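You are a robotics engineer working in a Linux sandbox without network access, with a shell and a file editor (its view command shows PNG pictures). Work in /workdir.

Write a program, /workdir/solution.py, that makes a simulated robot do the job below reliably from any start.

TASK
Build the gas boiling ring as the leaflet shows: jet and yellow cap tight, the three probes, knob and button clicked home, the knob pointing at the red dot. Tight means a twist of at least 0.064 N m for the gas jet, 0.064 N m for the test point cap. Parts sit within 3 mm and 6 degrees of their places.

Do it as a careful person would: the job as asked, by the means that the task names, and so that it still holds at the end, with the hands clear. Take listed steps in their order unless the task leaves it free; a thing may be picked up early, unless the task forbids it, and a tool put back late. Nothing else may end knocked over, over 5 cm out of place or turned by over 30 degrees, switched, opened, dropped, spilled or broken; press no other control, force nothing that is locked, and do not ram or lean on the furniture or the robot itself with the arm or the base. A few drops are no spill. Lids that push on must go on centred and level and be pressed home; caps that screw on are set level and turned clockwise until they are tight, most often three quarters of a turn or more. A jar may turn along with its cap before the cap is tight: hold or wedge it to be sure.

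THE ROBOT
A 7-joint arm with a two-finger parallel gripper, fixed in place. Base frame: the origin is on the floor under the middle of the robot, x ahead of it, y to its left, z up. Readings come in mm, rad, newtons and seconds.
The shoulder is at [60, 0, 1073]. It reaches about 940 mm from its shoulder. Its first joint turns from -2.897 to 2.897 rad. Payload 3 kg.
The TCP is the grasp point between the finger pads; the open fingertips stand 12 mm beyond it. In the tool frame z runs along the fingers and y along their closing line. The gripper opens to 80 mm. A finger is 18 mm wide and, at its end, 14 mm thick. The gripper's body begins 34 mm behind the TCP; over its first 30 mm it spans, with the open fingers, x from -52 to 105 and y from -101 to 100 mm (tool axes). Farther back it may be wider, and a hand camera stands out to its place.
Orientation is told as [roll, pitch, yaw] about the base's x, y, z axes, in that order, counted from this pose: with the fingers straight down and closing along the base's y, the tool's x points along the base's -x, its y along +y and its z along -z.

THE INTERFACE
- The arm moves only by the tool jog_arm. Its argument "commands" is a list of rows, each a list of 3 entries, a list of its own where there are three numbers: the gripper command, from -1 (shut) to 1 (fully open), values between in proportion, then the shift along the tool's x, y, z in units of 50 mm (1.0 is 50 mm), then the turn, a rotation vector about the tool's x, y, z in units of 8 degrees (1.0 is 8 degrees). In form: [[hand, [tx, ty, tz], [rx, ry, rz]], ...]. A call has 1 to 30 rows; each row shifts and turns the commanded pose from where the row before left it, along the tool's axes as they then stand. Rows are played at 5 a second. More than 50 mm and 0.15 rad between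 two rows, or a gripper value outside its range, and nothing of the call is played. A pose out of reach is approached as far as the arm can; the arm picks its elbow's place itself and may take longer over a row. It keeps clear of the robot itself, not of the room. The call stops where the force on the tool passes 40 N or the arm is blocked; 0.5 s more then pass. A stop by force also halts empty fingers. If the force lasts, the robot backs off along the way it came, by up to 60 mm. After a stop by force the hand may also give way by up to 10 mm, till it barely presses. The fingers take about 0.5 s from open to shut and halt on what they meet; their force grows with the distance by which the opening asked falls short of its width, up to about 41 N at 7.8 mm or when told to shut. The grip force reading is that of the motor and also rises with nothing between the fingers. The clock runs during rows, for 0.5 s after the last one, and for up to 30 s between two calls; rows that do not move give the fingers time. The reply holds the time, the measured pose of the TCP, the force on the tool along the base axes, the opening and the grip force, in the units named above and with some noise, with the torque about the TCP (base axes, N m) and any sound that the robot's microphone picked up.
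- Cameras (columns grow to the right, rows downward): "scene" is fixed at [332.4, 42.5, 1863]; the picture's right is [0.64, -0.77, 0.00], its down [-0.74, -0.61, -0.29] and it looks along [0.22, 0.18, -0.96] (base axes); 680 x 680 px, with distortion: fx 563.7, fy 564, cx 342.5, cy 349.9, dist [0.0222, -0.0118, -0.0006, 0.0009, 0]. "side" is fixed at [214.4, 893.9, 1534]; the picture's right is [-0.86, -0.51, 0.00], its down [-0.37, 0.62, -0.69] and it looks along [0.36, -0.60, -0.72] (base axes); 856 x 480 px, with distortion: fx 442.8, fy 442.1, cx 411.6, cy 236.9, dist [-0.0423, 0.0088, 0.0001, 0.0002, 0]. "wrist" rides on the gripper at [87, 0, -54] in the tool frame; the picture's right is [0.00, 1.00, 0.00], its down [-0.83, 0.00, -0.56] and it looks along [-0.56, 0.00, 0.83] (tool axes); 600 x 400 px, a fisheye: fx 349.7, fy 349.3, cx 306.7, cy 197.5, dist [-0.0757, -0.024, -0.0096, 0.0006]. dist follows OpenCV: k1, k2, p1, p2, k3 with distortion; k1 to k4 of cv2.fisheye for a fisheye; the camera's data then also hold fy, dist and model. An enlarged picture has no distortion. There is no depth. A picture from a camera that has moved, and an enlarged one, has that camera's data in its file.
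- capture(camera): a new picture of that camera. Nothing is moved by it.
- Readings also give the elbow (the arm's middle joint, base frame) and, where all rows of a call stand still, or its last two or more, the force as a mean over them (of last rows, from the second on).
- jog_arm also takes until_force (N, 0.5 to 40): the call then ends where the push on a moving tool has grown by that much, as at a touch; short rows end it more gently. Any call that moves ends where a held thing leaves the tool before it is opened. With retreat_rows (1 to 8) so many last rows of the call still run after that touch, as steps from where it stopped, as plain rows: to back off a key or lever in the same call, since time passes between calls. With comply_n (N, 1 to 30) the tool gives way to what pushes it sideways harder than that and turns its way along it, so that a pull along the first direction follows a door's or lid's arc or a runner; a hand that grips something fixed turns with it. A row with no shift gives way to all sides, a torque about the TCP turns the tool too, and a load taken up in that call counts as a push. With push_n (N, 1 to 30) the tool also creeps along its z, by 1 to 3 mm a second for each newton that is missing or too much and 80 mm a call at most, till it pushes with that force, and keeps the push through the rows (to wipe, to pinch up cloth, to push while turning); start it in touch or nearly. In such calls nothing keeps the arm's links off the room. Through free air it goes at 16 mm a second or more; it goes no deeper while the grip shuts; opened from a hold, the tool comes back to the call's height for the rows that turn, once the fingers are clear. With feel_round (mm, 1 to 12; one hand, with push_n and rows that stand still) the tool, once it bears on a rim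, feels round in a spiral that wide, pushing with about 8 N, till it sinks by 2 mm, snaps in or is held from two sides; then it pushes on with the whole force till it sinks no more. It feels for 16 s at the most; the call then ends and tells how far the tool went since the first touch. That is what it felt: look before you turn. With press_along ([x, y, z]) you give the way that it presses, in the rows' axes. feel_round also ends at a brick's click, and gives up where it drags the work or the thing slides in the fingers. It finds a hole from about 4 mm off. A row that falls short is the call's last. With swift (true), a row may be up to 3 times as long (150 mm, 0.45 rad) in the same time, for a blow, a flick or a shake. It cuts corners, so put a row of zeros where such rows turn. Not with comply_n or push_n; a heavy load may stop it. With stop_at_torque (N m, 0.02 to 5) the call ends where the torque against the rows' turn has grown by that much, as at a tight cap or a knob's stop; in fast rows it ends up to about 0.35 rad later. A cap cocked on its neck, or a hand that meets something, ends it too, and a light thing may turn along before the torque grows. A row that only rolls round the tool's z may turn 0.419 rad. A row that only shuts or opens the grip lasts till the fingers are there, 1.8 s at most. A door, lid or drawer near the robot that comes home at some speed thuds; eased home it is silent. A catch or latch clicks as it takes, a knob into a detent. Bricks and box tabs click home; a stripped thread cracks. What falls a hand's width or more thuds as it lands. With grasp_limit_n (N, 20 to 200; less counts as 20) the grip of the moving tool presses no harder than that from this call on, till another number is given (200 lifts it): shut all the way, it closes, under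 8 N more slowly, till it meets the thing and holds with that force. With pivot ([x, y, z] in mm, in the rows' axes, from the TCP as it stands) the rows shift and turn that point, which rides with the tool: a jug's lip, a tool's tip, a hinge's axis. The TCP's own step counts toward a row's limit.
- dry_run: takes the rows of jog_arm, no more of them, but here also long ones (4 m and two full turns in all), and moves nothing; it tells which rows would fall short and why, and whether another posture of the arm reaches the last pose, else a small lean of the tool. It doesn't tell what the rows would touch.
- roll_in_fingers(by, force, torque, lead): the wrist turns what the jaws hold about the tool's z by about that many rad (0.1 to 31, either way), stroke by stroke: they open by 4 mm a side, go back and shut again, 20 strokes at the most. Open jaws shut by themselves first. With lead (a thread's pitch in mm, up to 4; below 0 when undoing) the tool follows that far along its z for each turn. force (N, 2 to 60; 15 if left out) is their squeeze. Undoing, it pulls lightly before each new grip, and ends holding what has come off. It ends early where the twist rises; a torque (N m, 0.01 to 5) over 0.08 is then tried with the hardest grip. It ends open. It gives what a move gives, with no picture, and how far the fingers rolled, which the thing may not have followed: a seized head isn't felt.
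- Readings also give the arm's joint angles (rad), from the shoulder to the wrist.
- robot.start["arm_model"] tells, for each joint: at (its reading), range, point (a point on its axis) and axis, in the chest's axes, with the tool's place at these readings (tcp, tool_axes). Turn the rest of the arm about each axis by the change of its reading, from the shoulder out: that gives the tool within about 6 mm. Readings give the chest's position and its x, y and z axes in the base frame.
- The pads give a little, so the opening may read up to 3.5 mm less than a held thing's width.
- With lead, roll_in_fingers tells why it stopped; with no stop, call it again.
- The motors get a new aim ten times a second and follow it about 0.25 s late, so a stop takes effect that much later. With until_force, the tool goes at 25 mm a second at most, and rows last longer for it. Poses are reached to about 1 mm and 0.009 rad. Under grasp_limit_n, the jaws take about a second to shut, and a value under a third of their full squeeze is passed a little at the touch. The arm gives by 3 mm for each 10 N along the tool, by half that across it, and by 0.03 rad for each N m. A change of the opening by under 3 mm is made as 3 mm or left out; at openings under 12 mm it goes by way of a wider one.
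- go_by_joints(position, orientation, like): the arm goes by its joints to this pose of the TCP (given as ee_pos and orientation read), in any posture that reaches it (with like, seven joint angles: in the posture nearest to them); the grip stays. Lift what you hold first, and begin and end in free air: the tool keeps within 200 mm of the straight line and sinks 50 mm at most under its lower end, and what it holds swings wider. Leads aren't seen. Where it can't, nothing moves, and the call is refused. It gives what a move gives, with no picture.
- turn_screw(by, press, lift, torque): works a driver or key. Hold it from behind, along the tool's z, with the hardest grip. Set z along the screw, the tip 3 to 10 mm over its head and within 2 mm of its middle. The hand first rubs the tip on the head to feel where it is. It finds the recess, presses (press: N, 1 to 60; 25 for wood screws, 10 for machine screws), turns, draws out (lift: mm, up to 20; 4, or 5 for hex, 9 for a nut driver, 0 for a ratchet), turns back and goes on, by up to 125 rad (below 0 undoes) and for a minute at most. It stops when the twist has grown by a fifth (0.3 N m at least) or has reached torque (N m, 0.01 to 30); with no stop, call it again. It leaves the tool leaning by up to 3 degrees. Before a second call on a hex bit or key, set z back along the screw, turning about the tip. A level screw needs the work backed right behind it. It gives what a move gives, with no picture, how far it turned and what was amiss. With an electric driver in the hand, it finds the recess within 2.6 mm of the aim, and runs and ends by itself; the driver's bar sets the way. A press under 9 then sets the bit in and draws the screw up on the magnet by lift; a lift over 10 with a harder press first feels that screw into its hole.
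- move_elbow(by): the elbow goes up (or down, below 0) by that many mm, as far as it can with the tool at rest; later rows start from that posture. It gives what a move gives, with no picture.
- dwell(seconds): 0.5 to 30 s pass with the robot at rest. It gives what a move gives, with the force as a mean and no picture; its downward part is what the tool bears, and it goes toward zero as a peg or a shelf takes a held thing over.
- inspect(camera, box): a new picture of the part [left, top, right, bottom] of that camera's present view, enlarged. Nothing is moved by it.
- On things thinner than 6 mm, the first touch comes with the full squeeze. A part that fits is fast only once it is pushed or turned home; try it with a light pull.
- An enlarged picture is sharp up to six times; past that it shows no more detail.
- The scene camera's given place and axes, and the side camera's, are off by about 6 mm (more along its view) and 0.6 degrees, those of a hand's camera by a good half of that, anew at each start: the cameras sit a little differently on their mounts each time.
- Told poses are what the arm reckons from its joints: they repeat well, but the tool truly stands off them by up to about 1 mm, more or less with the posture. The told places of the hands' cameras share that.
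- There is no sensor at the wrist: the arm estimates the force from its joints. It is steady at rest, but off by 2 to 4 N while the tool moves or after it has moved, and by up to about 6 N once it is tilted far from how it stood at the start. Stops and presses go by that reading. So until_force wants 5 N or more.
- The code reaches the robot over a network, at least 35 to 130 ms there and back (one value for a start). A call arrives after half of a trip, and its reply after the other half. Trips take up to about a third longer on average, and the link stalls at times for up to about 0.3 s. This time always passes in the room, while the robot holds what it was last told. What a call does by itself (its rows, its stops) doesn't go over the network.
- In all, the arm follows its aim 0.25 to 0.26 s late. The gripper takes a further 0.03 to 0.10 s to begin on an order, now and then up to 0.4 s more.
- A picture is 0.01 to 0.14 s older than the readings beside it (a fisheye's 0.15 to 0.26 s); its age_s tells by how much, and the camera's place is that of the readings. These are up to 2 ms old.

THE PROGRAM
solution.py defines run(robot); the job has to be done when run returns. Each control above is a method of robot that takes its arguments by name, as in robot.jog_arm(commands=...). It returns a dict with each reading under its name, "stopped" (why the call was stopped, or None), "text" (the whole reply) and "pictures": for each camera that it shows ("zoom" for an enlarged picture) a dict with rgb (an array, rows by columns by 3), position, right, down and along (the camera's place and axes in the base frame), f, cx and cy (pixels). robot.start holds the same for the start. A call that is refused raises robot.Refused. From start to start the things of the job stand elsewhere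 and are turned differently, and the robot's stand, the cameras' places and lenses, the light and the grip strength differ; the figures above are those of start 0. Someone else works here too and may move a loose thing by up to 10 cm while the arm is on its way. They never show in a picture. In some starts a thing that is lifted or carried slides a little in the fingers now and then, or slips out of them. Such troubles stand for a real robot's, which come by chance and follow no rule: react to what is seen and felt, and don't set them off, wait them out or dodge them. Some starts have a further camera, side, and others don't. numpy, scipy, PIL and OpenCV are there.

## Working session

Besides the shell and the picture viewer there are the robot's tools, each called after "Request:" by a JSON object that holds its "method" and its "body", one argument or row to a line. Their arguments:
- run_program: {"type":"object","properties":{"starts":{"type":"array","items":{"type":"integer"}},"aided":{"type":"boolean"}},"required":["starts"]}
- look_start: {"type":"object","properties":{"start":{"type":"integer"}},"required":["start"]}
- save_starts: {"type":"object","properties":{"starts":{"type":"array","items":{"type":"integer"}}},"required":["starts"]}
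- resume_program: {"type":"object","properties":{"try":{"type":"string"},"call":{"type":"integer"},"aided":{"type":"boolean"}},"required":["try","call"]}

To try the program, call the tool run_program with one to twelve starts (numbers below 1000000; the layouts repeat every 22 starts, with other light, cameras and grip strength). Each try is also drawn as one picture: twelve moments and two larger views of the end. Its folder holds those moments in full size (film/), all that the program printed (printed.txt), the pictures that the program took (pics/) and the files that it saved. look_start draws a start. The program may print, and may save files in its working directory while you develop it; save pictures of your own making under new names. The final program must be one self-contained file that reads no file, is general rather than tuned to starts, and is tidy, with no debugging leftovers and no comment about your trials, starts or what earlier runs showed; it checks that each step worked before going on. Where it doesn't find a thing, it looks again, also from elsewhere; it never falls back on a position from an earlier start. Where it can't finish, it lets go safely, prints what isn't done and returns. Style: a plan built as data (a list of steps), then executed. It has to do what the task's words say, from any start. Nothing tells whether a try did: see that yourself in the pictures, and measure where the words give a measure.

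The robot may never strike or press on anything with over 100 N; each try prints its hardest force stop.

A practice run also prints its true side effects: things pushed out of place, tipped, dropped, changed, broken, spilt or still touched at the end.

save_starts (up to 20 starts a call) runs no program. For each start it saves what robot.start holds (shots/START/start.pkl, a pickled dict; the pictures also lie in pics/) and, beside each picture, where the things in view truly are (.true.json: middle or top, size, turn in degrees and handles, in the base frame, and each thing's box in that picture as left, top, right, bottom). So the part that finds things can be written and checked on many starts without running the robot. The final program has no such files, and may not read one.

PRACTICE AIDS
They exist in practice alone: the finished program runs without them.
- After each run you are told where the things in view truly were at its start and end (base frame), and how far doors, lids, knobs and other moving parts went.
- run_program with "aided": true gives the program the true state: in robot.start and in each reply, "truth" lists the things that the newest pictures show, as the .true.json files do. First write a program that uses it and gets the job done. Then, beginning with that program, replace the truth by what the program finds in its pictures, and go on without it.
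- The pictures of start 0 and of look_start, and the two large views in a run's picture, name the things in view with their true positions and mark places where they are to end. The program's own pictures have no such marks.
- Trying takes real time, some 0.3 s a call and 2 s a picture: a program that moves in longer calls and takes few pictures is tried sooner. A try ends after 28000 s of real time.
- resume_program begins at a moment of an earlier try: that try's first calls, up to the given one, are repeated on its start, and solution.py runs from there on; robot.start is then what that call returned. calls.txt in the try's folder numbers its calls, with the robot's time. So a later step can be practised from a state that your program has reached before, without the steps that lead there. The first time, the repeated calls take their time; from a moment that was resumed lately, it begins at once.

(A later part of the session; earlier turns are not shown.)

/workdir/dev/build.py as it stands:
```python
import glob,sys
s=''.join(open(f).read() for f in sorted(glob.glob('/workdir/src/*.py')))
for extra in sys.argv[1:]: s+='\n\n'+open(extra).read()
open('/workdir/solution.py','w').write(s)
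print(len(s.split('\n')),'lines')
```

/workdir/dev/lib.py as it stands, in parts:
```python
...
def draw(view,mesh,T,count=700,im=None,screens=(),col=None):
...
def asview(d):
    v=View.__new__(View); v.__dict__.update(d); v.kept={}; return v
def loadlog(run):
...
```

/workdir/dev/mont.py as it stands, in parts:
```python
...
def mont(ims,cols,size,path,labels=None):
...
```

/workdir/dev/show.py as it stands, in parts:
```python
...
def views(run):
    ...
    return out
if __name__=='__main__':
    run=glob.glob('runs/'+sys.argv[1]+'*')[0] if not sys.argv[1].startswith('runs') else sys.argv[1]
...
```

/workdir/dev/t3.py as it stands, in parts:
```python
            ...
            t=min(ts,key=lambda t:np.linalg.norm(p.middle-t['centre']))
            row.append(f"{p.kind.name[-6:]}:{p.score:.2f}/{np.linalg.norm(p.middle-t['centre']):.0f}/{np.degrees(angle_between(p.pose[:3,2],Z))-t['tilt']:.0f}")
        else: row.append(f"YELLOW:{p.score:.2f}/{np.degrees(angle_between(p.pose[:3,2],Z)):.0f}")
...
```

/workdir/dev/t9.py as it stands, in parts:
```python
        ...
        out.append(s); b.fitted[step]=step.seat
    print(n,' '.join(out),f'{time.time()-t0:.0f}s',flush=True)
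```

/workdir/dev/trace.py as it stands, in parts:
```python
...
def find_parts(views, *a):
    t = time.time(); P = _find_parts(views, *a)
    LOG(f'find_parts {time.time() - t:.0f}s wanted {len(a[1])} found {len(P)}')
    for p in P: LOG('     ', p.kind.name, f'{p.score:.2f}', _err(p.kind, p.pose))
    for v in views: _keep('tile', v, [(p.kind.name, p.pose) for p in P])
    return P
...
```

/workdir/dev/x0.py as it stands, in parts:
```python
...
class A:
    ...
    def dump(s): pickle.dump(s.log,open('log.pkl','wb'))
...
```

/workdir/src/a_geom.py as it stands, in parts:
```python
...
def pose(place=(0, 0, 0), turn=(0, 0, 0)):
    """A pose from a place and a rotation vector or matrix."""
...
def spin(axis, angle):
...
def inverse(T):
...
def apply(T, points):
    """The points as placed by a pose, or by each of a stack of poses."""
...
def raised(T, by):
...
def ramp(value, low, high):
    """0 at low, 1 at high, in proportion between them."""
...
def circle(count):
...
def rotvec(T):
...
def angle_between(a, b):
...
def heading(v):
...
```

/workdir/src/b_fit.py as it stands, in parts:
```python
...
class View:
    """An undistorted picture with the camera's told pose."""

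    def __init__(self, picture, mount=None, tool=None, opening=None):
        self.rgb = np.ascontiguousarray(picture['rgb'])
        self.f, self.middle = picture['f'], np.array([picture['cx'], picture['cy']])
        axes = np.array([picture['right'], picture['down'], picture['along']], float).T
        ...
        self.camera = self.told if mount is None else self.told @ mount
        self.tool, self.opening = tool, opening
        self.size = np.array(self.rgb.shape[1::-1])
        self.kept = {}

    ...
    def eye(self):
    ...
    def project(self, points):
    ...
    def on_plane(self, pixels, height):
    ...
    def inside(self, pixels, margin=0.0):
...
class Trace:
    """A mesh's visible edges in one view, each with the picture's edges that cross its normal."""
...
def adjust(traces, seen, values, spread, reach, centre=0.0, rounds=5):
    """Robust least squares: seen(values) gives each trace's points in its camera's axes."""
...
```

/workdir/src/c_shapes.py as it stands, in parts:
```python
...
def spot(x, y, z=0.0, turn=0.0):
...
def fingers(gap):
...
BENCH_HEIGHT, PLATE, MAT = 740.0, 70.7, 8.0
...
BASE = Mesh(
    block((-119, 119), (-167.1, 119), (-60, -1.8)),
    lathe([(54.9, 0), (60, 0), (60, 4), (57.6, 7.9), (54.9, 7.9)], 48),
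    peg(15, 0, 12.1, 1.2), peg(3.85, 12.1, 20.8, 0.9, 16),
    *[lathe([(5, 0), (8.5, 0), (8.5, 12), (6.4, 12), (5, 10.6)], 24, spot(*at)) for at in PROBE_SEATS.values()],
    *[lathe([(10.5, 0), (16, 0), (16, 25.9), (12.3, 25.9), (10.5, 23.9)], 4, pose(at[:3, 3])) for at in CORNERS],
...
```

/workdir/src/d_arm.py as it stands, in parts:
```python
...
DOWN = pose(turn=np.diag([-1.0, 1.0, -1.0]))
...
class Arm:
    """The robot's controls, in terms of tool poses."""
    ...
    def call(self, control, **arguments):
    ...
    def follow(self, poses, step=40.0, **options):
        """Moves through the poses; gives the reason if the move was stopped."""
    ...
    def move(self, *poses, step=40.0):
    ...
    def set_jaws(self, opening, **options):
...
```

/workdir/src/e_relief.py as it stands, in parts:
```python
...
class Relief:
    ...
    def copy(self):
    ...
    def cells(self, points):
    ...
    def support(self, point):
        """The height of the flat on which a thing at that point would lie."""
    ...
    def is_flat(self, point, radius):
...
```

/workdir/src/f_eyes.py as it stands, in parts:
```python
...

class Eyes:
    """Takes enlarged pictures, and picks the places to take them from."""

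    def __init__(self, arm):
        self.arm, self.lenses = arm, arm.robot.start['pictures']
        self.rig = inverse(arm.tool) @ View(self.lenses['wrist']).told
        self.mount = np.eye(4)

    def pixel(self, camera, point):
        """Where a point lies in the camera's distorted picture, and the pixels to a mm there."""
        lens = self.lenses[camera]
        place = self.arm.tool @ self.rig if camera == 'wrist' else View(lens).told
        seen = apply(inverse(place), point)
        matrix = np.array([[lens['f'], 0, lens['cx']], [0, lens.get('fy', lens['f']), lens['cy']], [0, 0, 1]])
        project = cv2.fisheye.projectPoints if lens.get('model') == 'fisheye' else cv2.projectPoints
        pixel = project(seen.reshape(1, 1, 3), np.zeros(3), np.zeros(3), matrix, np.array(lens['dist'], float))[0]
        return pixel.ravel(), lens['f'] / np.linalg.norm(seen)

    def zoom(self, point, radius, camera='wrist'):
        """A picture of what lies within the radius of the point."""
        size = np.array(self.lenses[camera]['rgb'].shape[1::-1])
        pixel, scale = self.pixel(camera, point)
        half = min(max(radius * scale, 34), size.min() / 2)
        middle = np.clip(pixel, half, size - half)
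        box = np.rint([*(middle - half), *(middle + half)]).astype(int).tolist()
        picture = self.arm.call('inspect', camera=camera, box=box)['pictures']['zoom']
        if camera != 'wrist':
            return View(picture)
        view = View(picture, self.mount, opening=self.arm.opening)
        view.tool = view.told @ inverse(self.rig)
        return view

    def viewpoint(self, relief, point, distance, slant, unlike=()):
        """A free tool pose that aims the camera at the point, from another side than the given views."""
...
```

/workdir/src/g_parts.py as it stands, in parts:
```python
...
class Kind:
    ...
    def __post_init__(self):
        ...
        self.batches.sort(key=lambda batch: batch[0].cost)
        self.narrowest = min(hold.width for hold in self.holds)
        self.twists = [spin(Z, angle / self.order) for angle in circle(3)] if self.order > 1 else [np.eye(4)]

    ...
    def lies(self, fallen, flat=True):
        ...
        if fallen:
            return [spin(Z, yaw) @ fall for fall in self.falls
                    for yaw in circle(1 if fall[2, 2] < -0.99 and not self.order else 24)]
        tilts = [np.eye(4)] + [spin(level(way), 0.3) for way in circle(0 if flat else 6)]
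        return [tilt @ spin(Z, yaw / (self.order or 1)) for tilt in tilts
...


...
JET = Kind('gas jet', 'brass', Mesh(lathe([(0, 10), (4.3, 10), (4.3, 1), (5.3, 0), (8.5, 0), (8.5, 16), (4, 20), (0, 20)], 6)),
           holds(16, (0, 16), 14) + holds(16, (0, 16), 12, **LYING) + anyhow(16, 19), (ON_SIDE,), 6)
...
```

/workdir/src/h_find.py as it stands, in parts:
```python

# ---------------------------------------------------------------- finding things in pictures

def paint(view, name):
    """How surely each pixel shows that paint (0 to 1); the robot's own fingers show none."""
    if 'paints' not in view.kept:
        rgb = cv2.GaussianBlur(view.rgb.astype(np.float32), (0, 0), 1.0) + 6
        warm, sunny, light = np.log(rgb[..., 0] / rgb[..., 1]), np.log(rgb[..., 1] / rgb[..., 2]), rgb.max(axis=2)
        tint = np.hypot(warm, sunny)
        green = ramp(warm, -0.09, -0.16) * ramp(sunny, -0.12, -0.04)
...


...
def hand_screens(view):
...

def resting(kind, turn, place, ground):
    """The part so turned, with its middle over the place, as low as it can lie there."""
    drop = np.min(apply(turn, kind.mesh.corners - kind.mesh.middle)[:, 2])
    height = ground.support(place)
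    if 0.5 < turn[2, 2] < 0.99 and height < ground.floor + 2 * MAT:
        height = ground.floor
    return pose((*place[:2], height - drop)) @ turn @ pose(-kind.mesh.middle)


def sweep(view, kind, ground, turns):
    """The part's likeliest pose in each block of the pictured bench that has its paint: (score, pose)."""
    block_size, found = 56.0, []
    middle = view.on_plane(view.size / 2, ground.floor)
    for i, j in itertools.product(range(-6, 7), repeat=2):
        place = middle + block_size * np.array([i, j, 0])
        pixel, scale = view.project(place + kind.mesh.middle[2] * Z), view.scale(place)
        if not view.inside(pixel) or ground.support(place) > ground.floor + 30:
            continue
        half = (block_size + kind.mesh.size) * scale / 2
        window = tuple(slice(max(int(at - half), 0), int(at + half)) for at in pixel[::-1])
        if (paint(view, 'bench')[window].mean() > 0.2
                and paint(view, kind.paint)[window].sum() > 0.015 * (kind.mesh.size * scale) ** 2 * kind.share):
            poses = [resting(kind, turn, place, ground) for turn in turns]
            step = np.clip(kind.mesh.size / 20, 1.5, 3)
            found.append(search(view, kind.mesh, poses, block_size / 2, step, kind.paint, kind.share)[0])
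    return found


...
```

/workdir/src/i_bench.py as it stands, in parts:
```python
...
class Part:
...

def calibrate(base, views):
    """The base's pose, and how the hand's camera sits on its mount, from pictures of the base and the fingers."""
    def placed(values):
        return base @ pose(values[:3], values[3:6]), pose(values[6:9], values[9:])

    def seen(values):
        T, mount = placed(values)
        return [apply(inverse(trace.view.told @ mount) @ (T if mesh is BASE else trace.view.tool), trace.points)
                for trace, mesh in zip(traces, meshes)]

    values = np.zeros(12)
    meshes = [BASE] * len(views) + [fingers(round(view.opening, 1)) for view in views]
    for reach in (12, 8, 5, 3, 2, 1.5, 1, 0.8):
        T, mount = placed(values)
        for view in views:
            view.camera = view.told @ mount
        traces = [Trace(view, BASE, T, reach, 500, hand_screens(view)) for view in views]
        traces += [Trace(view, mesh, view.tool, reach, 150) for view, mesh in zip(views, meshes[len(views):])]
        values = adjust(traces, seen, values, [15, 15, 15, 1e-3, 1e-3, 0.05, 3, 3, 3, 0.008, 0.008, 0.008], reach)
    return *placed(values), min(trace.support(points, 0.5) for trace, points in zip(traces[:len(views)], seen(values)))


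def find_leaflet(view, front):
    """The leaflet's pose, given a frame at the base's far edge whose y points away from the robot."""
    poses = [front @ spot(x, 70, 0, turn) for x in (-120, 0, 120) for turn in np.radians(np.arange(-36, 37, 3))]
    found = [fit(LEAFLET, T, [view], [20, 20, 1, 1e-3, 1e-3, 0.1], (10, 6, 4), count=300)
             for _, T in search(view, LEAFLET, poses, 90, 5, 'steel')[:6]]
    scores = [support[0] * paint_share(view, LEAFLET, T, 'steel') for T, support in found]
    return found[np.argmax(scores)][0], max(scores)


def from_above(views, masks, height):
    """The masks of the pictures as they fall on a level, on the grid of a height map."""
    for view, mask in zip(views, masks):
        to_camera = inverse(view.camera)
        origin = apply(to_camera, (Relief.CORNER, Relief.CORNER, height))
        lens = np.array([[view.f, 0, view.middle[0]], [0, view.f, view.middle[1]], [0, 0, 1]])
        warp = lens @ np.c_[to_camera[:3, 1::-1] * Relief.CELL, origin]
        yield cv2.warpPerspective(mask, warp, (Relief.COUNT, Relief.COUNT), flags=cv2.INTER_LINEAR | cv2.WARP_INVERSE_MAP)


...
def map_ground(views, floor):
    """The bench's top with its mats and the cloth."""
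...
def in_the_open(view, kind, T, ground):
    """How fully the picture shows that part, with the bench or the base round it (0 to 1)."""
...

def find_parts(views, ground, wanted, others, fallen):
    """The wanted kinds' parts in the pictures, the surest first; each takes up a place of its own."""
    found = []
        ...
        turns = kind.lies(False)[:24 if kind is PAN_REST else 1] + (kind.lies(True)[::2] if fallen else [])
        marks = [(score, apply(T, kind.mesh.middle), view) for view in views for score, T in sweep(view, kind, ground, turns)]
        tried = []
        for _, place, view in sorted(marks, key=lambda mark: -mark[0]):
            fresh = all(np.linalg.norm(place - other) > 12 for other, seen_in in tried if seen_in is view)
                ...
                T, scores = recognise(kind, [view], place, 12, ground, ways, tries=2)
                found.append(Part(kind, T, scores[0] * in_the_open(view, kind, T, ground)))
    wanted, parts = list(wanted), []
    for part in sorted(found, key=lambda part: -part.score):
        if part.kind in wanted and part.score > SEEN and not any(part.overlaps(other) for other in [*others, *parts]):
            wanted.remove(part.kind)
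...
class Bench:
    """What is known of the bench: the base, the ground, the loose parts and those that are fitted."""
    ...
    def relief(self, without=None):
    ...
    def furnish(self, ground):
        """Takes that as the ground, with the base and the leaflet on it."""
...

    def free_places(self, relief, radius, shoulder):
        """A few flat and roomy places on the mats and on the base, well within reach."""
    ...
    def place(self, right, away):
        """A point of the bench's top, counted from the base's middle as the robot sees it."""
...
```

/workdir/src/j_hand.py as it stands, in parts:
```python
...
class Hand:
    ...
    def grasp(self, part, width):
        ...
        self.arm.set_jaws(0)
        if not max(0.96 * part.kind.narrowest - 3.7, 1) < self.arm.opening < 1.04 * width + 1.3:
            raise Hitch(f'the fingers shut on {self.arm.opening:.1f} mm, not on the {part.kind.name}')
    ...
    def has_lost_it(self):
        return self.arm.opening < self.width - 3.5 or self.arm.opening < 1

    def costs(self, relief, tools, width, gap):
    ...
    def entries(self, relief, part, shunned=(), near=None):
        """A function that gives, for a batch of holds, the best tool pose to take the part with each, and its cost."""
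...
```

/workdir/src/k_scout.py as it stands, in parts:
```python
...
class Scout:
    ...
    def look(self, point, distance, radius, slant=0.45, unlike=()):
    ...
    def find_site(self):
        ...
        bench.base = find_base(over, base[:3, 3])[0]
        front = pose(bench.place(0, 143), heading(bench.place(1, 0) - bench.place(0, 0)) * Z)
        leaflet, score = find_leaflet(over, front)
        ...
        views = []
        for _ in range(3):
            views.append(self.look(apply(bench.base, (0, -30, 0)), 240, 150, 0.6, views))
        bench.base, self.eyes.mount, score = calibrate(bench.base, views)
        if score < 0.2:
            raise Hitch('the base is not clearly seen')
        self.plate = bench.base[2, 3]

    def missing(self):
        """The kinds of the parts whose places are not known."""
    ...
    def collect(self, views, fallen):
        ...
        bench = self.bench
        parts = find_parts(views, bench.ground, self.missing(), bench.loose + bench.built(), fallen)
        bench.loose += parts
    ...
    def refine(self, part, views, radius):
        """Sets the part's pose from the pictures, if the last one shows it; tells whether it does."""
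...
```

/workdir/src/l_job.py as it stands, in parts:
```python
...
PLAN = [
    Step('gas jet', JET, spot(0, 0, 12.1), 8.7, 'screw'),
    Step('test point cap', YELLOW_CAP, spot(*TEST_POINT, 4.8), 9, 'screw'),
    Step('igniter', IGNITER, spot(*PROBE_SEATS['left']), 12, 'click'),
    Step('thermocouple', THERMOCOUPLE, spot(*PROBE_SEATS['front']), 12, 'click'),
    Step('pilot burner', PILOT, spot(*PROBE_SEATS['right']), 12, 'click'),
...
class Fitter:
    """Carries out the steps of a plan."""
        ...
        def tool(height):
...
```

```bash
cd /workdir && cat > dev/t13.py <<'E'
from show import *
def calviews(run):
    out=[]; calls=[int(l.split()[0]) for l in open(run+'/calls.txt') if 'inspect' in l]
    return [(v,s) for n,t,v,s in views(run) if t=='cal']
def calib(base, views, start):
    def placed(values):
        return base @ pose(values[:3], values[3:6]), pose(values[6:9], values[9:])
    def seen(values):
        T, mount = placed(values)
        return [apply(inverse(trace.view.told @ mount) @ (T if mesh is BASE else trace.view.tool), trace.points) for trace, mesh in zip(traces, meshes)]
    values = start.copy()
    meshes = [BASE] * len(views) + [fingers(round(view.opening, 1)) for view in views]
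    for reach in (12, 8, 5, 3, 2, 1.5, 1, 0.8):
        T, mount = placed(values)
        for view in views: view.camera = view.told @ mount
        traces = [Trace(view, BASE, T, reach, 500, hand_screens(view)) for view in views]
        traces += [Trace(view, mesh, view.tool, reach, 150) for view, mesh in zip(views, meshes[len(views):])]
        values = adjust(traces, seen, values, [15, 15, 15, 1e-3, 1e-3, 0.05, 3, 3, 3, 0.008, 0.008, 0.008], reach)
    return *placed(values), np.array([trace.support(points, 0.5) for trace, points in zip(traces, seen(values))])
ims=[]
for run in ['runs/019_start3']+[f'runs/020_start{n}' for n in (0,1,5,8,11)]:
    V=views(run); C=[v for n,t,v,s in V if t=='cal']; b0=[s for n,t,v,s in V if t=='base'][-1][0][1]
    for dz in (-6,0,6):
        st=np.zeros(12); st[6:9]=dz*np.array([0,-.56,.83])
        T,M,s=calib(b0,C,st); print(run[-7:],dz,T[:3,3],M[:3,3],rotvec(M)*1e3,s)
        if dz==0: ims.append(draw(C[0],fingers(round(C[0].opening,1)),C[0].tool,300)[380:,100:500])
mont(ims,3,420,'v/a.png',['']*9)
E
python dev/t13.py
```

```text
_start3 -6 [562.96 181.58 810.56] [ 0.57 -0.98 -2.94] [ 7.06 -3.78 -1.4 ] [0.46 0.38 0.46 0.4  0.37 0.42]
_start3 0 [562.96 181.58 810.56] [ 0.56 -0.98 -2.94] [ 7.04 -3.75 -1.42] [0.46 0.38 0.46 0.4  0.37 0.41]
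_start3 6 [562.96 181.58 810.56] [ 0.57 -0.98 -2.94] [ 7.05 -3.79 -1.3 ] [0.46 0.38 0.46 0.4  0.37 0.42]
_start0 -6 [693.73 236.87 810.27] [-0.64  1.13  5.11] [ 0.65  3.85 -0.23] [0.49 0.41 0.47 0.4  0.44 0.42]
_start0 0 [693.73 236.87 810.27] [-0.64  1.13  5.11] [ 0.69  3.85 -0.27] [0.49 0.41 0.47 0.4  0.44 0.42]
_start0 6 [693.73 236.87 810.27] [-0.64  1.12  5.11] [ 0.65  3.85 -0.25] [0.49 0.41 0.47 0.4  0.44 0.42]
_start1 -6 [540.38 308.1  810.39] [-2.52 -0.62  3.75] [-2.37 -5.67 -0.58] [0.48 0.54 0.43 0.46 0.45 0.39]
_start1 0 [540.38 308.11 810.39] [-2.52 -0.61  3.75] [-2.35 -5.64 -0.64] [0.49 0.54 0.43 0.46 0.44 0.39]
_start1 6 [540.38 308.1  810.39] [-2.52 -0.61  3.75] [-2.35 -5.64 -0.63] [0.48 0.54 0.43 0.46 0.45 0.39]
_start5 -6 [580.79 291.96 810.57] [-1.17  4.57 -4.37] [ 4.12 -0.52 -4.43] [0.46 0.47 0.42 0.29 0.31 0.31]
_start5 0 [580.79 291.96 810.58] [-1.18  4.57 -4.37] [ 4.11 -0.47 -4.5 ] [0.46 0.47 0.42 0.29 0.31 0.31]
_start5 6 [580.79 291.96 810.57] [-1.17  4.57 -4.36] [ 4.17 -0.54 -4.4 ] [0.46 0.47 0.42 0.29 0.31 0.31]
_start8 -6 [375.89 569.74 822.5 ] [ 3.36  3.55 -1.55] [-5.98  8.98  2.91] [0.48 0.45 0.4  0.09 0.09 0.1 ]
_start8 0 [375.93 569.73 818.25] [3.47 1.12 1.97] [-6.15  8.46  3.67] [0.48 0.45 0.4  0.11 0.12 0.11]
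_start8 6 [375.92 569.74 814.83] [ 3.38 -0.79  4.8 ] [-6.08  8.82  3.06] [0.48 0.45 0.4  0.17 0.18 0.18]
start11 -6 [685.06 239.97 809.81] [ 1.09 -3.87 -1.41] [-3.76  1.43  2.06] [0.5  0.34 0.44 0.29 0.29 0.31]
start11 0 [685.05 239.97 809.81] [ 1.09 -3.87 -1.42] [-3.76  1.45  2.06] [0.5  0.34 0.44 0.29 0.29 0.31]
start11 6 [685.06 239.97 809.81] [ 1.11 -3.87 -1.41] [-3.76  1.37  2.17] [0.5  0.34 0.44 0.29 0.29 0.31]
```

```bash
cd /workdir && cat > dev/t14.py <<'E'
from show import *
def chroma(rgb):
    rgb=rgb[(rgb.max(1)<235)&(rgb.max(1)>30)].astype(float)+6
    return np.r_[np.median(np.log(rgb[:,0]/rgb[:,1])),np.median(np.log(rgb[:,1]/rgb[:,2])),np.median(rgb.max(1))/100] if len(rgb)>5 else np.zeros(3)
def at(vs,P):
    out=[]
    for v in vs:
        p=v.project(P); p=p[v.inside(p)].astype(int); p=p[paint(v,'clear')[p[:,1],p[:,0]]>.5]; out.append(v.rgb[p[:,1],p[:,0]])
    return np.vstack(out)
rng=np.random.default_rng(0)
def rect(b,x,y,z): 
    B=Bench(); B.base=b; return np.array([B.place(rng.uniform(*x),rng.uniform(*y))+z*Z for _ in range(500)])
for run in sorted(glob.glob('runs/01[34]_start*'))+['runs/019_start3']+[f'runs/020_start{n}' for n in (1,5,8,11)]:
    if os.path.exists(run+'/log.pkl'):
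        L,truth=loadlog(run); t=[t for t in truth if t['name']=='gas boiling ring'][0]; b=spot(*t['centre'][:2],810.6,np.radians(t['yaw']))@spot(0,15)
        over=[v for n,v in L if n=='over']; cal=[v for n,v in L if n=='base']; tiles=[v for n,v in L if n=='tile']
    else:
        V=views(run); cal=[v for n,t,v,s in V if t=='cal']; b=[s for n,t,v,s in V if t=='cal'][0][0][1]; over=[v for n,t,v,s in V if t=='base'][-1:]; tiles=[v for n,t,v,s in V if t=='tile'][:5]
    plate=chroma(at(cal+over,rect(b,(-100,100),(-120,120),PLATE)))
    mat=chroma(at(tiles,np.vstack([rect(b,(230,350),(-80,80),8),rect(b,(-350,-230),(-80,80),8)])))
    wood=chroma(at(tiles,np.vstack([rect(b,(450,550),(-130,0),0),rect(b,(-550,-450),(-100,100),0)])))
    print(run[-7:],'plate',plate,'mat',mat,'wood',wood,'mat-plate',(mat-plate)[:2],'wood-plate',(wood-plate)[:2],'w-m',(wood-mat)[:2])
E
python dev/t14.py
```

```text
_start0 plate [ 0.   -0.04  2.06] mat [-0.19  0.09  1.27] wood [0.12 0.14 1.76] mat-plate [-0.2   0.13] wood-plate [0.12 0.18] w-m [0.31 0.05]
_start4 plate [-0.03 -0.01  2.13] mat [-0.25  0.11  1.09] wood [0.08 0.17 1.46] mat-plate [-0.22  0.12] wood-plate [0.11 0.18] w-m [0.33 0.06]
start10 plate [-0.06 -0.05  1.99] mat [-0.26  0.08  1.63] wood [0.06 0.14 2.  ] mat-plate [-0.2   0.13] wood-plate [0.11 0.19] w-m [0.32 0.06]
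start14 plate [0.01 0.   2.1 ] mat [-0.19  0.15  1.35] wood [0.13 0.2  1.99] mat-plate [-0.2   0.14] wood-plate [0.13 0.19] w-m [0.33 0.05]
start18 plate [-0.02 -0.    2.02] mat [-0.22  0.11  1.49] wood [0.08 0.16 1.93] mat-plate [-0.2   0.12] wood-plate [0.1  0.17] w-m [0.31 0.05]
_start2 plate [0.   0.   2.11] mat [-0.19  0.14  1.36] wood [0.12 0.2  1.87] mat-plate [-0.2   0.14] wood-plate [0.12 0.2 ] w-m [0.31 0.06]
_start8 plate [-0.04 -0.04  1.89] mat [-0.25  0.08  1.53] wood [0.07 0.14 1.94] mat-plate [-0.21  0.12] wood-plate [0.11 0.17] w-m [0.32 0.06]
_start9 plate [0.   0.01 1.97] mat [-0.21  0.12  1.5 ] wood [0.11 0.18 1.95] mat-plate [-0.21  0.12] wood-plate [0.11 0.17] w-m [0.32 0.05]
_start3 plate [0.01 0.03 1.59] mat [-0.22  0.16  1.2 ] wood [0.11 0.19 1.66] mat-plate [-0.23  0.12] wood-plate [0.1  0.16] w-m [0.33 0.04]
_start1 plate [0.03 0.03 1.81] mat [-0.17  0.16  1.27] wood [0.14 0.21 1.73] mat-plate [-0.2   0.13] wood-plate [0.11 0.18] w-m [0.31 0.05]
_start5 plate [0.01 0.01 1.62] mat [-0.19  0.14  1.33] wood [0.12 0.19 1.77] mat-plate [-0.21  0.12] wood-plate [0.11 0.17] w-m [0.32 0.05]
_start8 plate [-0.03 -0.02  1.69] mat [-0.24  0.08  1.7 ] wood [0.07 0.13 2.17] mat-plate [-0.21  0.1 ] wood-plate [0.11 0.15] w-m [0.32 0.05]
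start11 plate [-0.12 -0.06  1.76] mat [-0.35  0.06  1.31] wood [-0.01  0.11  1.48] mat-plate [-0.23  0.12] wood-plate [0.11 0.17] w-m [0.34 0.05]
```

```bash
cd /workdir && python - <<'E'
p='src/b_fit.py'; s=open(p).read()
s=s.replace('''    """An undistorted picture with the camera's told pose."""

    def __init__(self, picture, mount=None, tool=None, opening=None):''','''    """An undistorted picture with the camera's told pose, and the colour cast of its light."""

    def __init__(self, picture, mount=None, cast=(0, 0), tool=None, opening=None):''')
s=s.replace("        self.tool, self.opening = tool, opening\n","        self.cast, self.tool, self.opening = cast, tool, opening\n")
open(p,'w').write(s)

p='src/f_eyes.py'; s=open(p).read()
old=s[s.index("class Eyes"):s.index("    def viewpoint")]
new='''class Eyes:
    """Takes enlarged pictures with the hand's camera, and picks the places to take them from."""

    def __init__(self, arm):
        self.arm, self.lens = arm, arm.robot.start['pictures']['wrist']
        self.rig = inverse(arm.tool) @ View(self.lens).told
        self.mount, self.cast = np.eye(4), (0, 0)

    def pixel(self, point):
        """Where a point lies in the camera's distorted picture, and the pixels to a mm there."""
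        lens, seen = self.lens, apply(inverse(self.arm.tool @ self.rig), point)
        matrix = np.array([[lens['f'], 0, lens['cx']], [0, lens.get('fy', lens['f']), lens['cy']], [0, 0, 1]])
        project = cv2.fisheye.projectPoints if lens.get('model') == 'fisheye' else cv2.projectPoints
        pixel = project(seen.reshape(1, 1, 3), np.zeros(3), np.zeros(3), matrix, np.array(lens.get('dist', [0] * 4), float))[0]
        return pixel.ravel(), lens['f'] / np.linalg.norm(seen)

    def zoom(self, point, radius):
        """A picture of what lies within the radius of the point."""
        size = np.array(self.lens['rgb'].shape[1::-1])
        pixel, scale = self.pixel(point)
        half = min(max(radius * scale, 34), size.min() / 2)
        middle = np.clip(pixel, half, size - half)
        box = np.rint([*(middle - half), *(middle + half)]).astype(int).tolist()
        view = View(self.arm.call('inspect', camera='wrist', box=box)['pictures']['zoom'], self.mount, self.cast,
                    opening=self.arm.opening)
        view.tool = view.told @ inverse(self.rig)
        return view

'''
s=s.replace(old,new); open(p,'w').write(s)

p='src/h_find.py'; s=open(p).read()
s=s.replace('''def paint(view, name):''','''def hues(rgb):
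    """How much redder than green the colours are, how much greener than blue, and how light."""
    rgb = rgb + 6.0
    return np.log(rgb[..., 0] / rgb[..., 1]), np.log(rgb[..., 1] / rgb[..., 2]), rgb.max(axis=-1)


def paint(view, name):''')
s=s.replace('''        rgb = cv2.GaussianBlur(view.rgb.astype(np.float32), (0, 0), 1.0) + 6
        warm, sunny, light = np.log(rgb[..., 0] / rgb[..., 1]), np.log(rgb[..., 1] / rgb[..., 2]), rgb.max(axis=2)
''','''        warm, sunny, light = hues(cv2.GaussianBlur(view.rgb.astype(np.float32), (0, 0), 1.0))
        warm, sunny = (hue - cast * ramp(light, 262, 245) for hue, cast in zip((warm, sunny), view.cast))
''')
old=s[s.index("def resting"):s.index("def sweep")]
new='''def resting(kind, turn, place, ground):
    """The part so turned, with its middle over the place, as low as it can lie there."""
    drop = np.min(apply(turn, kind.mesh.corners - kind.mesh.middle)[:, 2])
    height = ground.support(place)
    if 0.2 < abs(turn[2, 2]) < 0.99 and height < ground.floor + 2 * MAT and not ground.is_flat(place, kind.mesh.size / 2 + 6):
        height = ground.floor
    return pose((*place[:2], height - drop)) @ turn @ pose(-kind.mesh.middle)


'''
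s=s.replace(old,new)
s=s.replace('''def sweep(view, kind, ground, turns):
    """The part's likeliest pose in each block of the pictured bench that has its paint: (score, pose)."""
    block_size, found = 56.0, []
    middle = view.on_plane(view.size / 2, ground.floor)
    for i, j in itertools.product(range(-6, 7), repeat=2):
        place = middle + block_size * np.array([i, j, 0])
        pixel, scale = view.project(place + kind.mesh.middle[2] * Z), view.scale(place)
        if not view.inside(pixel) or ground.support(place) > ground.floor + 30:
            continue
        half = (block_size + kind.mesh.size) * scale / 2
''','''def sweep(view, kind, ground, blocks, turns):
    """The part's likeliest pose in each pictured block of the bench that has its paint: (score, pose)."""
    found = []
    for place in blocks:
        pixel, scale = view.project(place + kind.mesh.middle[2] * Z), view.scale(place)
        if not view.inside(pixel) or scale < 0.5 * view.f / (view.eye - place)[2]:
            continue
        half = (BLOCK + kind.mesh.size) * scale / 2
''').replace("poses, block_size / 2, step","poses, BLOCK / 2, step")
s=s.replace("        if (paint(view, 'bench')[window].mean() > 0.2\n                and","        if (paint(view, 'bench' if place[2] < ground.floor + 30 else 'clear')[window].mean() > 0.2\n                and")
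s=s.replace("finding things in pictures\n","finding things in pictures\n\nBLOCK = 56\n\n",1)
open(p,'w').write(s)

p='src/g_parts.py'; s=open(p).read()
s=s.replace('''            return [spin(Z, yaw) @ fall for fall in self.falls
                    for yaw in circle(1 if fall[2, 2] < -0.99 and not self.order else 24)]
''','''            pitches = (0,) if flat or self.mesh.size > 35 else (0, -0.3, 0.3, -0.6, 0.6)
            return [spin(Z, yaw) @ spin(Y, pitch) @ fall for fall in self.falls for pitch in pitches
                    for yaw in circle(1 if fall[2, 2] < -0.99 and not self.order and not pitch else 24)]
''')
open(p,'w').write(s)

p='src/i_bench.py'; s=open(p).read()
old=s[s.index("def calibrate"):s.index("def find_leaflet")]
new='''def calibrate(base, views):
    """The base's pose, and how the hand's camera sits on its mount, from pictures of the base and the fingers."""
    meshes = [BASE] * len(views) + [fingers(round(view.opening, 1)) for view in views]

    def placed(values):
        return base @ pose(values[:3], values[3:6]), pose(values[6:9], values[9:])

    def settled(values, reaches):
        def seen(values):
            T, mount = placed(values)
            return [apply(inverse(trace.view.told @ mount) @ (T if mesh is BASE else trace.view.tool), trace.points)
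                    for trace, mesh in zip(traces, meshes)]

        for reach in reaches:
            T, mount = placed(values)
            for view in views:
                view.camera = view.told @ mount
            traces = [Trace(view, BASE, T, reach, 500, hand_screens(view)) for view in views]
            traces += [Trace(view, mesh, view.tool, reach, 150) for view, mesh in zip(views, meshes[len(views):])]
            values = adjust(traces, seen, values, [15, 15, 15, 1e-3, 1e-3, 0.05, 4, 4, 5, 0.008, 0.008, 0.008], reach)
        return np.array([trace.support(points, 0.5) for trace, points in zip(traces, seen(values))]), values

    rough = settled(np.zeros(12), (12, 8, 5, 3, 2))[1]
    deeper = np.r_[-Z, np.zeros(3), (inverse(views[0].told) @ views[0].tool)[:3, 2], np.zeros(3)]
    supports, values = max((settled(rough + depth * deeper, (2, 1.5, 1, 0.8)) for depth in range(-12, 13, 3)),
                           key=lambda pair: pair[0].sum())
    return *placed(values), supports[:len(views)].min()


def colour_cast(base, views):
    """The hues that the light lends to the bare steel of the base's plate."""
    plate = apply(base, [(x, y, 0) for x in range(-100, 101, 8) for y in range(-150, 101, 8)])
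    tones = np.vstack([view.rgb[tuple(pixels[view.inside(pixels)].astype(int).T[::-1])]
                       for view in views for pixels in [view.project(plate)]])
    warm, sunny, light = hues(tones)
    usable = (light > 40) & (light < 240)
    return np.median([warm[usable], sunny[usable]], axis=1) if usable.sum() > 50 else (0, 0)


'''
s=s.replace(old,new)
s=s.replace("def find_parts(views, ground, wanted, others, fallen):","def find_parts(views, ground, blocks, wanted, others, fallen):")
s=s.replace('''        marks = [(score, apply(T, kind.mesh.middle), view) for view in views for score, T in sweep(view, kind, ground, turns)]
''','''        marks = [(score, apply(T, kind.mesh.middle), view) for view in views
                 for score, T in sweep(view, kind, ground, blocks, turns)]
''')
s=s.replace('''                found.append(Part(kind, T, scores[0] * in_the_open(view, kind, T, ground)))
''','''                found.append(Part(kind, T, scores[0] * in_the_open(view, kind, T, ground)))
        for view in views:
            view.kept = {'paints': view.kept['paints']}
''')
s=s.replace('''    def free_places(self''','''    def blocks(self, highest):
        """The middles of squares that cover the bench within reach of the base, where it is no higher than that."""
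        middle, square = self.place(0, 0), np.arange(-12, 13) * BLOCK
        right, away = self.place(1, 0) - middle, self.place(0, 1) - middle
        places = [middle + (x, y, 0) for x in square for y in square
                  if abs(right @ (x, y, 0)) < 660 and -300 < away @ (x, y, 0) < 260]
        places = [np.r_[place[:2], self.ground.support(place)] for place in places]
        return [place for place in places if place[2] < self.ground.floor + highest]

    def free_places(self''')
open(p,'w').write(s)

p='src/k_scout.py'; s=open(p).read()
s=s.replace('''        front = pose(bench.place(0, 143)''','''        self.eyes.cast = over.cast = colour_cast(bench.base, [over])
        over.kept.clear()
        front = pose(bench.place(0, 143)''')
s=s.replace('''        for _ in range(3):
            views.append(self.look(apply(bench.base, (0, -30, 0)), 240, 150, 0.6, views))
''','''        for slant in (0.6, 0.6, 0.3):
            views.append(self.look(apply(bench.base, (0, -30, 0)), 240, 150, slant, views))
''')
s=s.replace("        self.plate = bench.base[2, 3]\n","        self.plate, self.eyes.cast = bench.base[2, 3], colour_cast(bench.base, [over, *views])\n")
s=s.replace("find_parts(views, bench.ground, self.missing()","find_parts(views, bench.ground, bench.blocks(30), self.missing()")
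open(p,'w').write(s)
p='src/j_hand.py'; s=open(p).read()
s=s.replace("        return self.arm.opening < self.width - 3.5 or self.arm.opening < 1\n","        return self.arm.opening < self.held.kind.least\n")
s=s.replace("max(0.96 * part.kind.narrowest - 3.7, 1) <","part.kind.least <")
open(p,'w').write(s)
p='src/g_parts.py'; s=open(p).read()
s=s.replace("        self.narrowest = min(hold.width for hold in self.holds)\n","        self.least = max(0.96 * min(hold.width for hold in self.holds) - 3.7, 1)\n")
open(p,'w').write(s)
p='dev/trace.py'; s=open(p).read()
s=s.replace("wanted {len(a[1])}","wanted {len(a[2])}")
open(p,'w').write(s)
p='dev/lib.py'; s=open(p).read()
s=s.replace("v=View.__new__(View); v.__dict__.update(d)","v=View.__new__(View); v.cast=(0,0); v.__dict__.update(d)")
open(p,'w').write(s)
E
cat > dev/t15.py <<'E'
# redo calibration, ground and survey on logged runs
from show import *
import resource
KK={k.name:k for k in list(globals().values()) if isinstance(k,Kind)}
def truth(n):
    T=[]
    for f in sorted(glob.glob(f'shots/{n%22}/pics/*.true.json')):
        U=json.load(open(f)); U=U if isinstance(U,list) else U['things']
        T+=[u for u in U if not any(t['name']==u['name'] and np.linalg.norm(np.subtract(t['centre'],u['centre']))<9 for t in T)]
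    return T
def redo(run):
    n=int(run.split('start')[1]); V=views(run); C=[v for _,t,v,s in V if t=='cal'][:3]; over,s=[(v,s) for _,t,v,s in V if t=='base'][-1]
    class R: start=pickle.load(open(f'shots/{n%22}/start.pkl','rb'))
    F=Fitter(R,PLAN); b=F.bench
    b.base,M,sc=calibrate(s[0][1],C); cast=colour_cast(b.base,C+[over])
    for _,t,v,s in V: v.camera=v.told@M; v.cast=cast; v.kept={}
    front = pose(b.place(0, 143), heading(b.place(1, 0) - b.place(0, 0)) * Z); b.leaflet=[find_leaflet(over,front)[0]]
    T=list({v.number:v for _,t,v,s in V if t=='tile'}.values())[:5]; b.furnish(map_ground(T,b.base[2,3]-PLATE))
    return F,V,T,truth(n)
def err(p,TR):
    ts=[t for t in TR if t['name']==p.kind.name]
    if not ts: return '?'
    t=min(ts,key=lambda t:np.linalg.norm(p.middle-t['centre'])); return f"{np.linalg.norm(p.middle-t['centre']):.0f}/{np.degrees(angle_between(p.pose[:3,2],Z))-t['tilt']:.0f}"
if __name__=='__main__':
  for run in sys.argv[1:]:
    F,V,T,TR=redo(run); b=F.bench; t0=time.time()
    b.loose=find_parts(T,b.ground,b.blocks(30),[s.kind for s in PLAN],[],False)
    print(run[-7:],f'z {b.base[2,3]:.1f}',len(b.loose),' '.join(f'{p.kind.name[-4:]}:{p.score:.2f}/{err(p,TR)}' for p in b.loose),f'{time.time()-t0:.0f}s',resource.getrusage(0).ru_maxrss//1000,'MB',flush=True)
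    pickle.dump([(p.kind.name,p.pose,p.score) for p in b.loose],open(run+'/loose.pkl','wb'))
E
(python dev/t15.py runs/020_start8 runs/020_start5 runs/020_start0 > /tmp/a.txt 2>&1 &); python dev/t15.py runs/020_start11 runs/020_start1 runs/019_start3; sleep 8; cat /tmp/a.txt
```

```text
start11 z 809.8 16  cap:0.62/3/3 ring:0.55/3/4 ezel:0.53/4/1 rest:0.51/1/1 rest:0.47/1/-1 rner:0.47/2/1 rest:0.46/1/0 tton:0.45/2/5 knob:0.44/1/3 ring:0.43/4/0 body:0.43/2/1  jet:0.42/5/-20  cap:0.42/? rest:0.38/15/0 iter:0.36/1/2 uple:0.28/4/0 126s 448 MB
_start1 z 810.4 16  cap:0.60/5/14 ring:0.59/1/0 ezel:0.58/1/1  cap:0.54/? tton:0.54/1/4 rest:0.53/1/-1  jet:0.53/1/-2 ring:0.51/1/0 rest:0.49/2/1 rner:0.48/1/1 body:0.47/1/1 knob:0.46/1/-1 rest:0.45/2/-2 rest:0.45/1/-1 iter:0.32/1/2 uple:0.29/2/1 110s 482 MB
_start3 z 810.6 16  cap:0.55/?  cap:0.55/1/1 ring:0.55/3/3 rner:0.54/1/1 tton:0.50/0/2 ezel:0.49/1/2 ring:0.47/1/0 rest:0.45/2/-1 body:0.44/2/0 rest:0.43/2/-1 knob:0.42/1/2 rest:0.40/3/-2 rest:0.39/3/-1  jet:0.36/2/-0 iter:0.33/1/0 uple:0.18/5/0 98s 550 MB
_start8 z 810.3 16 ring:0.57/2/3 ezel:0.56/1/1 ring:0.52/2/0  cap:0.51/? rest:0.48/897/-2 rner:0.48/2/2 rest:0.47/2/2 rest:0.46/2/2 tton:0.45/2/4  cap:0.44/4/11 knob:0.43/1/1 body:0.43/1/0  jet:0.42/2/-20 rest:0.41/2/-2 uple:0.27/6/1 iter:0.19/301/1 127s 445 MB
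_start5 z 810.6 16  cap:0.59/2/-0 ring:0.58/2/4 ezel:0.54/1/1 rest:0.53/1/0 ring:0.49/1/0 rest:0.49/1/1 rest:0.48/3/1 rner:0.46/0/1  jet:0.46/2/1 body:0.45/0/0 tton:0.45/2/2  cap:0.45/? rest:0.44/3/-2 knob:0.42/3/-0 uple:0.29/1/0 iter:0.28/2/2 129s 509 MB
```

```bash
cd /workdir && cat > dev/t16.py <<'E'
from t15 import *
def load(run):
    F,V,T,TR=redo(run); b=F.bench
    b.loose=[Part(KK[n],P,s) for n,P,s in pickle.load(open(run+'/loose.pkl','rb'))]
    b.holders=[(p.kind.holder,p.pose) for p in b.loose if p.kind.holder]
    return F,V,T,TR
if __name__=='__main__':
  ims=[]
  for run in sys.argv[1:]:
    F,V,T,TR=load(run); b,h=F.bench,F.hand; jet=[p for p in b.loose if p.kind is JET][0]
    vs=[v for n,t,v,s in V if t=='refine' and s[0][0]=='gas jet']
    F.scout.refine(jet,vs[:1],20); print(run,jet.score,err(jet,TR),jet.pose[:3,2])
    r=b.relief(); i,j=r.cells(jet.middle); hh=r.heights[i-80:i+80,j-80:j+80][::-1,::-1]
    ims.append(cv2.resize(cv2.applyColorMap((np.sqrt(np.clip(hh-738,0,200)/200)*255).astype(np.uint8),cv2.COLORMAP_TURBO)[...,::-1],(400,400),interpolation=cv2.INTER_NEAREST))
    g=np.stack(np.meshgrid(np.linspace(160,-160,400)+jet.middle[0],np.linspace(160,-160,400)+jet.middle[1],748,indexing='ij'),-1)[:,:,0]
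    ims.append(cv2.remap(T[4].rgb,T[4].project(g).astype(np.float32),None,cv2.INTER_LINEAR)); print(T[4].eye-jet.middle)
    ims.append(draw(vs[0],JET.mesh,jet.pose,100))
    e=h.entries(b.relief(jet),jet); c=np.concatenate([e(x)[1] for x in JET.batches]); print(np.isfinite(c).sum(),len(c),c.min())
  mont(ims,3,400,'v/a.png',['']*len(ims))
E
python dev/t16.py runs/020_start5 runs/020_start8 runs/020_start11 && echo ok
```

```text
runs/020_start5 0.5083145039756737 2/0 [-0.59 -0.81 -0.01]
[-59.65 -21.15 414.56]
0 2579 inf
runs/020_start8 0.5124192083459751 1/-1 [ 0.67 -0.47 -0.58]
[  24.53 -137.33  405.85]
3 2579 10.30851825786748
runs/020_start11 0.5910227305888734 2/1 [ 0.48 -0.88 -0.01]
[ 78.73 -45.62 402.46]
25 2579 8.692077478729832
ok
```

View /workdir/v/a.png

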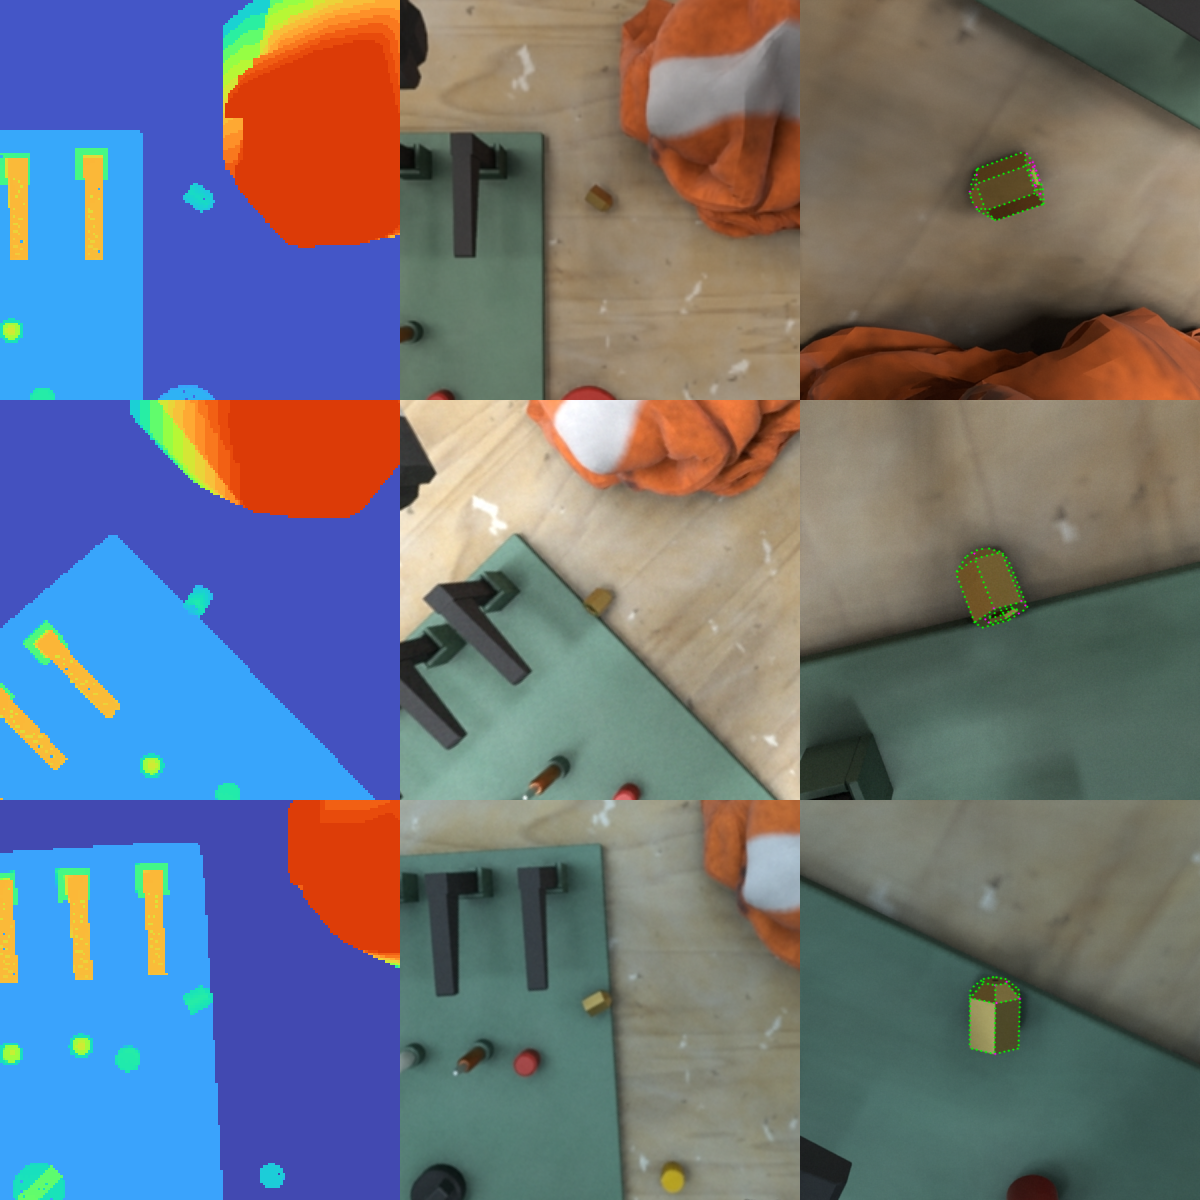

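```bash
cd /workdir && cat > dev/e8.py <<'E'
def run(robot):
    np.set_printoptions(precision=1, suppress=True)
    arm = Arm(robot)
    def T(x, y, z, yaw=0): return spot(x, y, z, yaw) @ DOWN
    arm.set_jaws(0)
    arm.move(T(690, -300, 1000))
    for x, y in ((690, -300), (690, -260), (650, -260), (680, -235), (650, -235), (625, -270), (730, -220)):
        arm.move(T(x, y, 930))
        s = arm.follow([T(x, y, 850)], 4, until_force=6)
        print(x, y, 'tip', round(arm.tool[2, 3] - 11.7 - 740), bool(s), arm.reading['force'], arm.reading['torque'])
        arm.move(raised(arm.tool, 930 - arm.tool[2, 3]))
    arm.move(T(540, -300, 930, np.pi)) if False else None
    arm.move(T(520, -310, 930)); arm.move(T(520, -310, 800))
    arm.call('capture', camera='scene')
    for x in (560, 580, 600, 615, 630):
        s = arm.follow([T(x, -310, 800)], 4, until_force=12)
        print(x, arm.tool[:3, 3], bool(s), arm.reading['force'], arm.reading['torque'])
        if s: break
    arm.move(T(520, -310, 800)); arm.move(T(400, -100, 1000)); arm.call('capture', camera='scene')
E
python dev/build.py dev/e8.py
```

```text
1775 lines
```

Request:
{"method": "run_program", "body": {
  "starts": [5],
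  "aided": true
}}

```text
start 5: the program ran to its end; ended at 80 s after 34 calls; force stops 0; side effects: none; picture: runs/021_start5/film.png
truly, at the start (base frame, mm): gas boiling ring middle [567.0, 293.0, 788.0], turned -93.0 degrees; spill ring middle [596.0, 628.0, 757.0], turned 76.0 degrees; burner body middle [376.0, 668.0, 767.0], turned -178.0 degrees; flame ring middle [436.0, 564.0, 757.0], turned 85.0 degrees; burner cap middle [378.0, 478.0, 752.0], turned -65.0 degrees; pan rest middle [638.0, 75.0, 787.0], turned 0.0 degrees; pan rest middle [638.0, 15.0, 787.0], turned 0.0 degrees; pan rest middle [638.0, -45.0, 787.0], turned 0.0 degrees; pan rest middle [638.0, -105.0, 787.0], turned 0.0 degrees; knob bezel middle [467.0, -181.0, 744.0], turned 8.0 degrees; gas jet middle [645.0, -191.0, 747.0], turned -37.0 degrees; igniter middle [540.0, 15.0, 774.0], turned -90.0 degrees; thermocouple middle [540.0, -40.0, 776.0], turned -90.0 degrees; pilot burner middle [540.0, 70.0, 773.0], turned -90.0 degrees; gas knob middle [384.0, -44.0, 761.0], turned -67.0 degrees; spark button middle [485.0, -65.0, 756.0], turned -90.0 degrees
truly, at the end (base frame, mm): gas boiling ring middle [567.0, 293.0, 788.0], turned -93.0 degrees; spill ring middle [596.0, 628.0, 757.0], turned 76.0 degrees; burner body middle [376.0, 668.0, 767.0], turned -178.0 degrees; flame ring middle [436.0, 564.0, 757.0], turned 85.0 degrees; burner cap middle [378.0, 478.0, 752.0], turned -65.0 degrees; pan rest middle [638.0, 75.0, 787.0], turned 0.0 degrees; pan rest middle [638.0, 15.0, 787.0], turned 0.0 degrees; pan rest middle [638.0, -45.0, 787.0], turned 0.0 degrees; pan rest middle [638.0, -105.0, 787.0], turned 0.0 degrees; knob bezel middle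 [467.0, -181.0, 744.0], turned 8.0 degrees; gas jet middle [645.0, -191.0, 747.0], turned -37.0 degrees; igniter middle [540.0, 15.0, 774.0], turned -90.0 degrees; thermocouple middle [540.0, -40.0, 776.0], turned -90.0 degrees; pilot burner middle [540.0, 70.0, 773.0], turned -90.0 degrees; gas knob middle [384.0, -44.0, 761.0], turned -67.0 degrees; spark button middle [485.0, -65.0, 756.0], turned -90.0 degrees
690 -300 tip 98 False [0.8, 1.9, 1.2] [-0.29, 0.18, -0.07]
690 -260 tip 99 False [1.2, 0.4, 0.7] [-0.03, 0.1, -0.12]
650 -260 tip 98 False [1.3, 0.9, 1.4] [-0.11, 0.22, -0.11]
680 -235 tip 99 False [-0.9, 0.5, 1.0] [-0.13, -0.01, -0.21]
650 -235 tip 98 False [0.8, 0.4, 1.9] [-0.06, 0.12, -0.06]
625 -270 tip 99 False [1.5, 0.7, 1.3] [-0.08, 0.16, -0.05]
730 -220 tip 99 False [3.1, 2.2, 2.2] [-0.24, 0.37, -0.16]
560 [ 560.1 -310.   799.7] False [0.7, 1.9, 0.3] [-0.23, 0.23, -0.27]
580 [ 579.6 -309.6  800. ] False [0.3, 2.3, 1.0] [-0.35, 0.04, -0.04]
600 [ 600.8 -310.8  800.6] False [-0.4, 2.1, 1.1] [-0.25, -0.07, -0.1]
615 [ 614.4 -309.8  799.4] False [0.9, 1.4, 0.6] [-0.18, 0.12, -0.11]
630 [ 630.1 -309.8  800.9] False [0.2, 1.4, 1.7] [-0.09, 0.08, -0.23]
```

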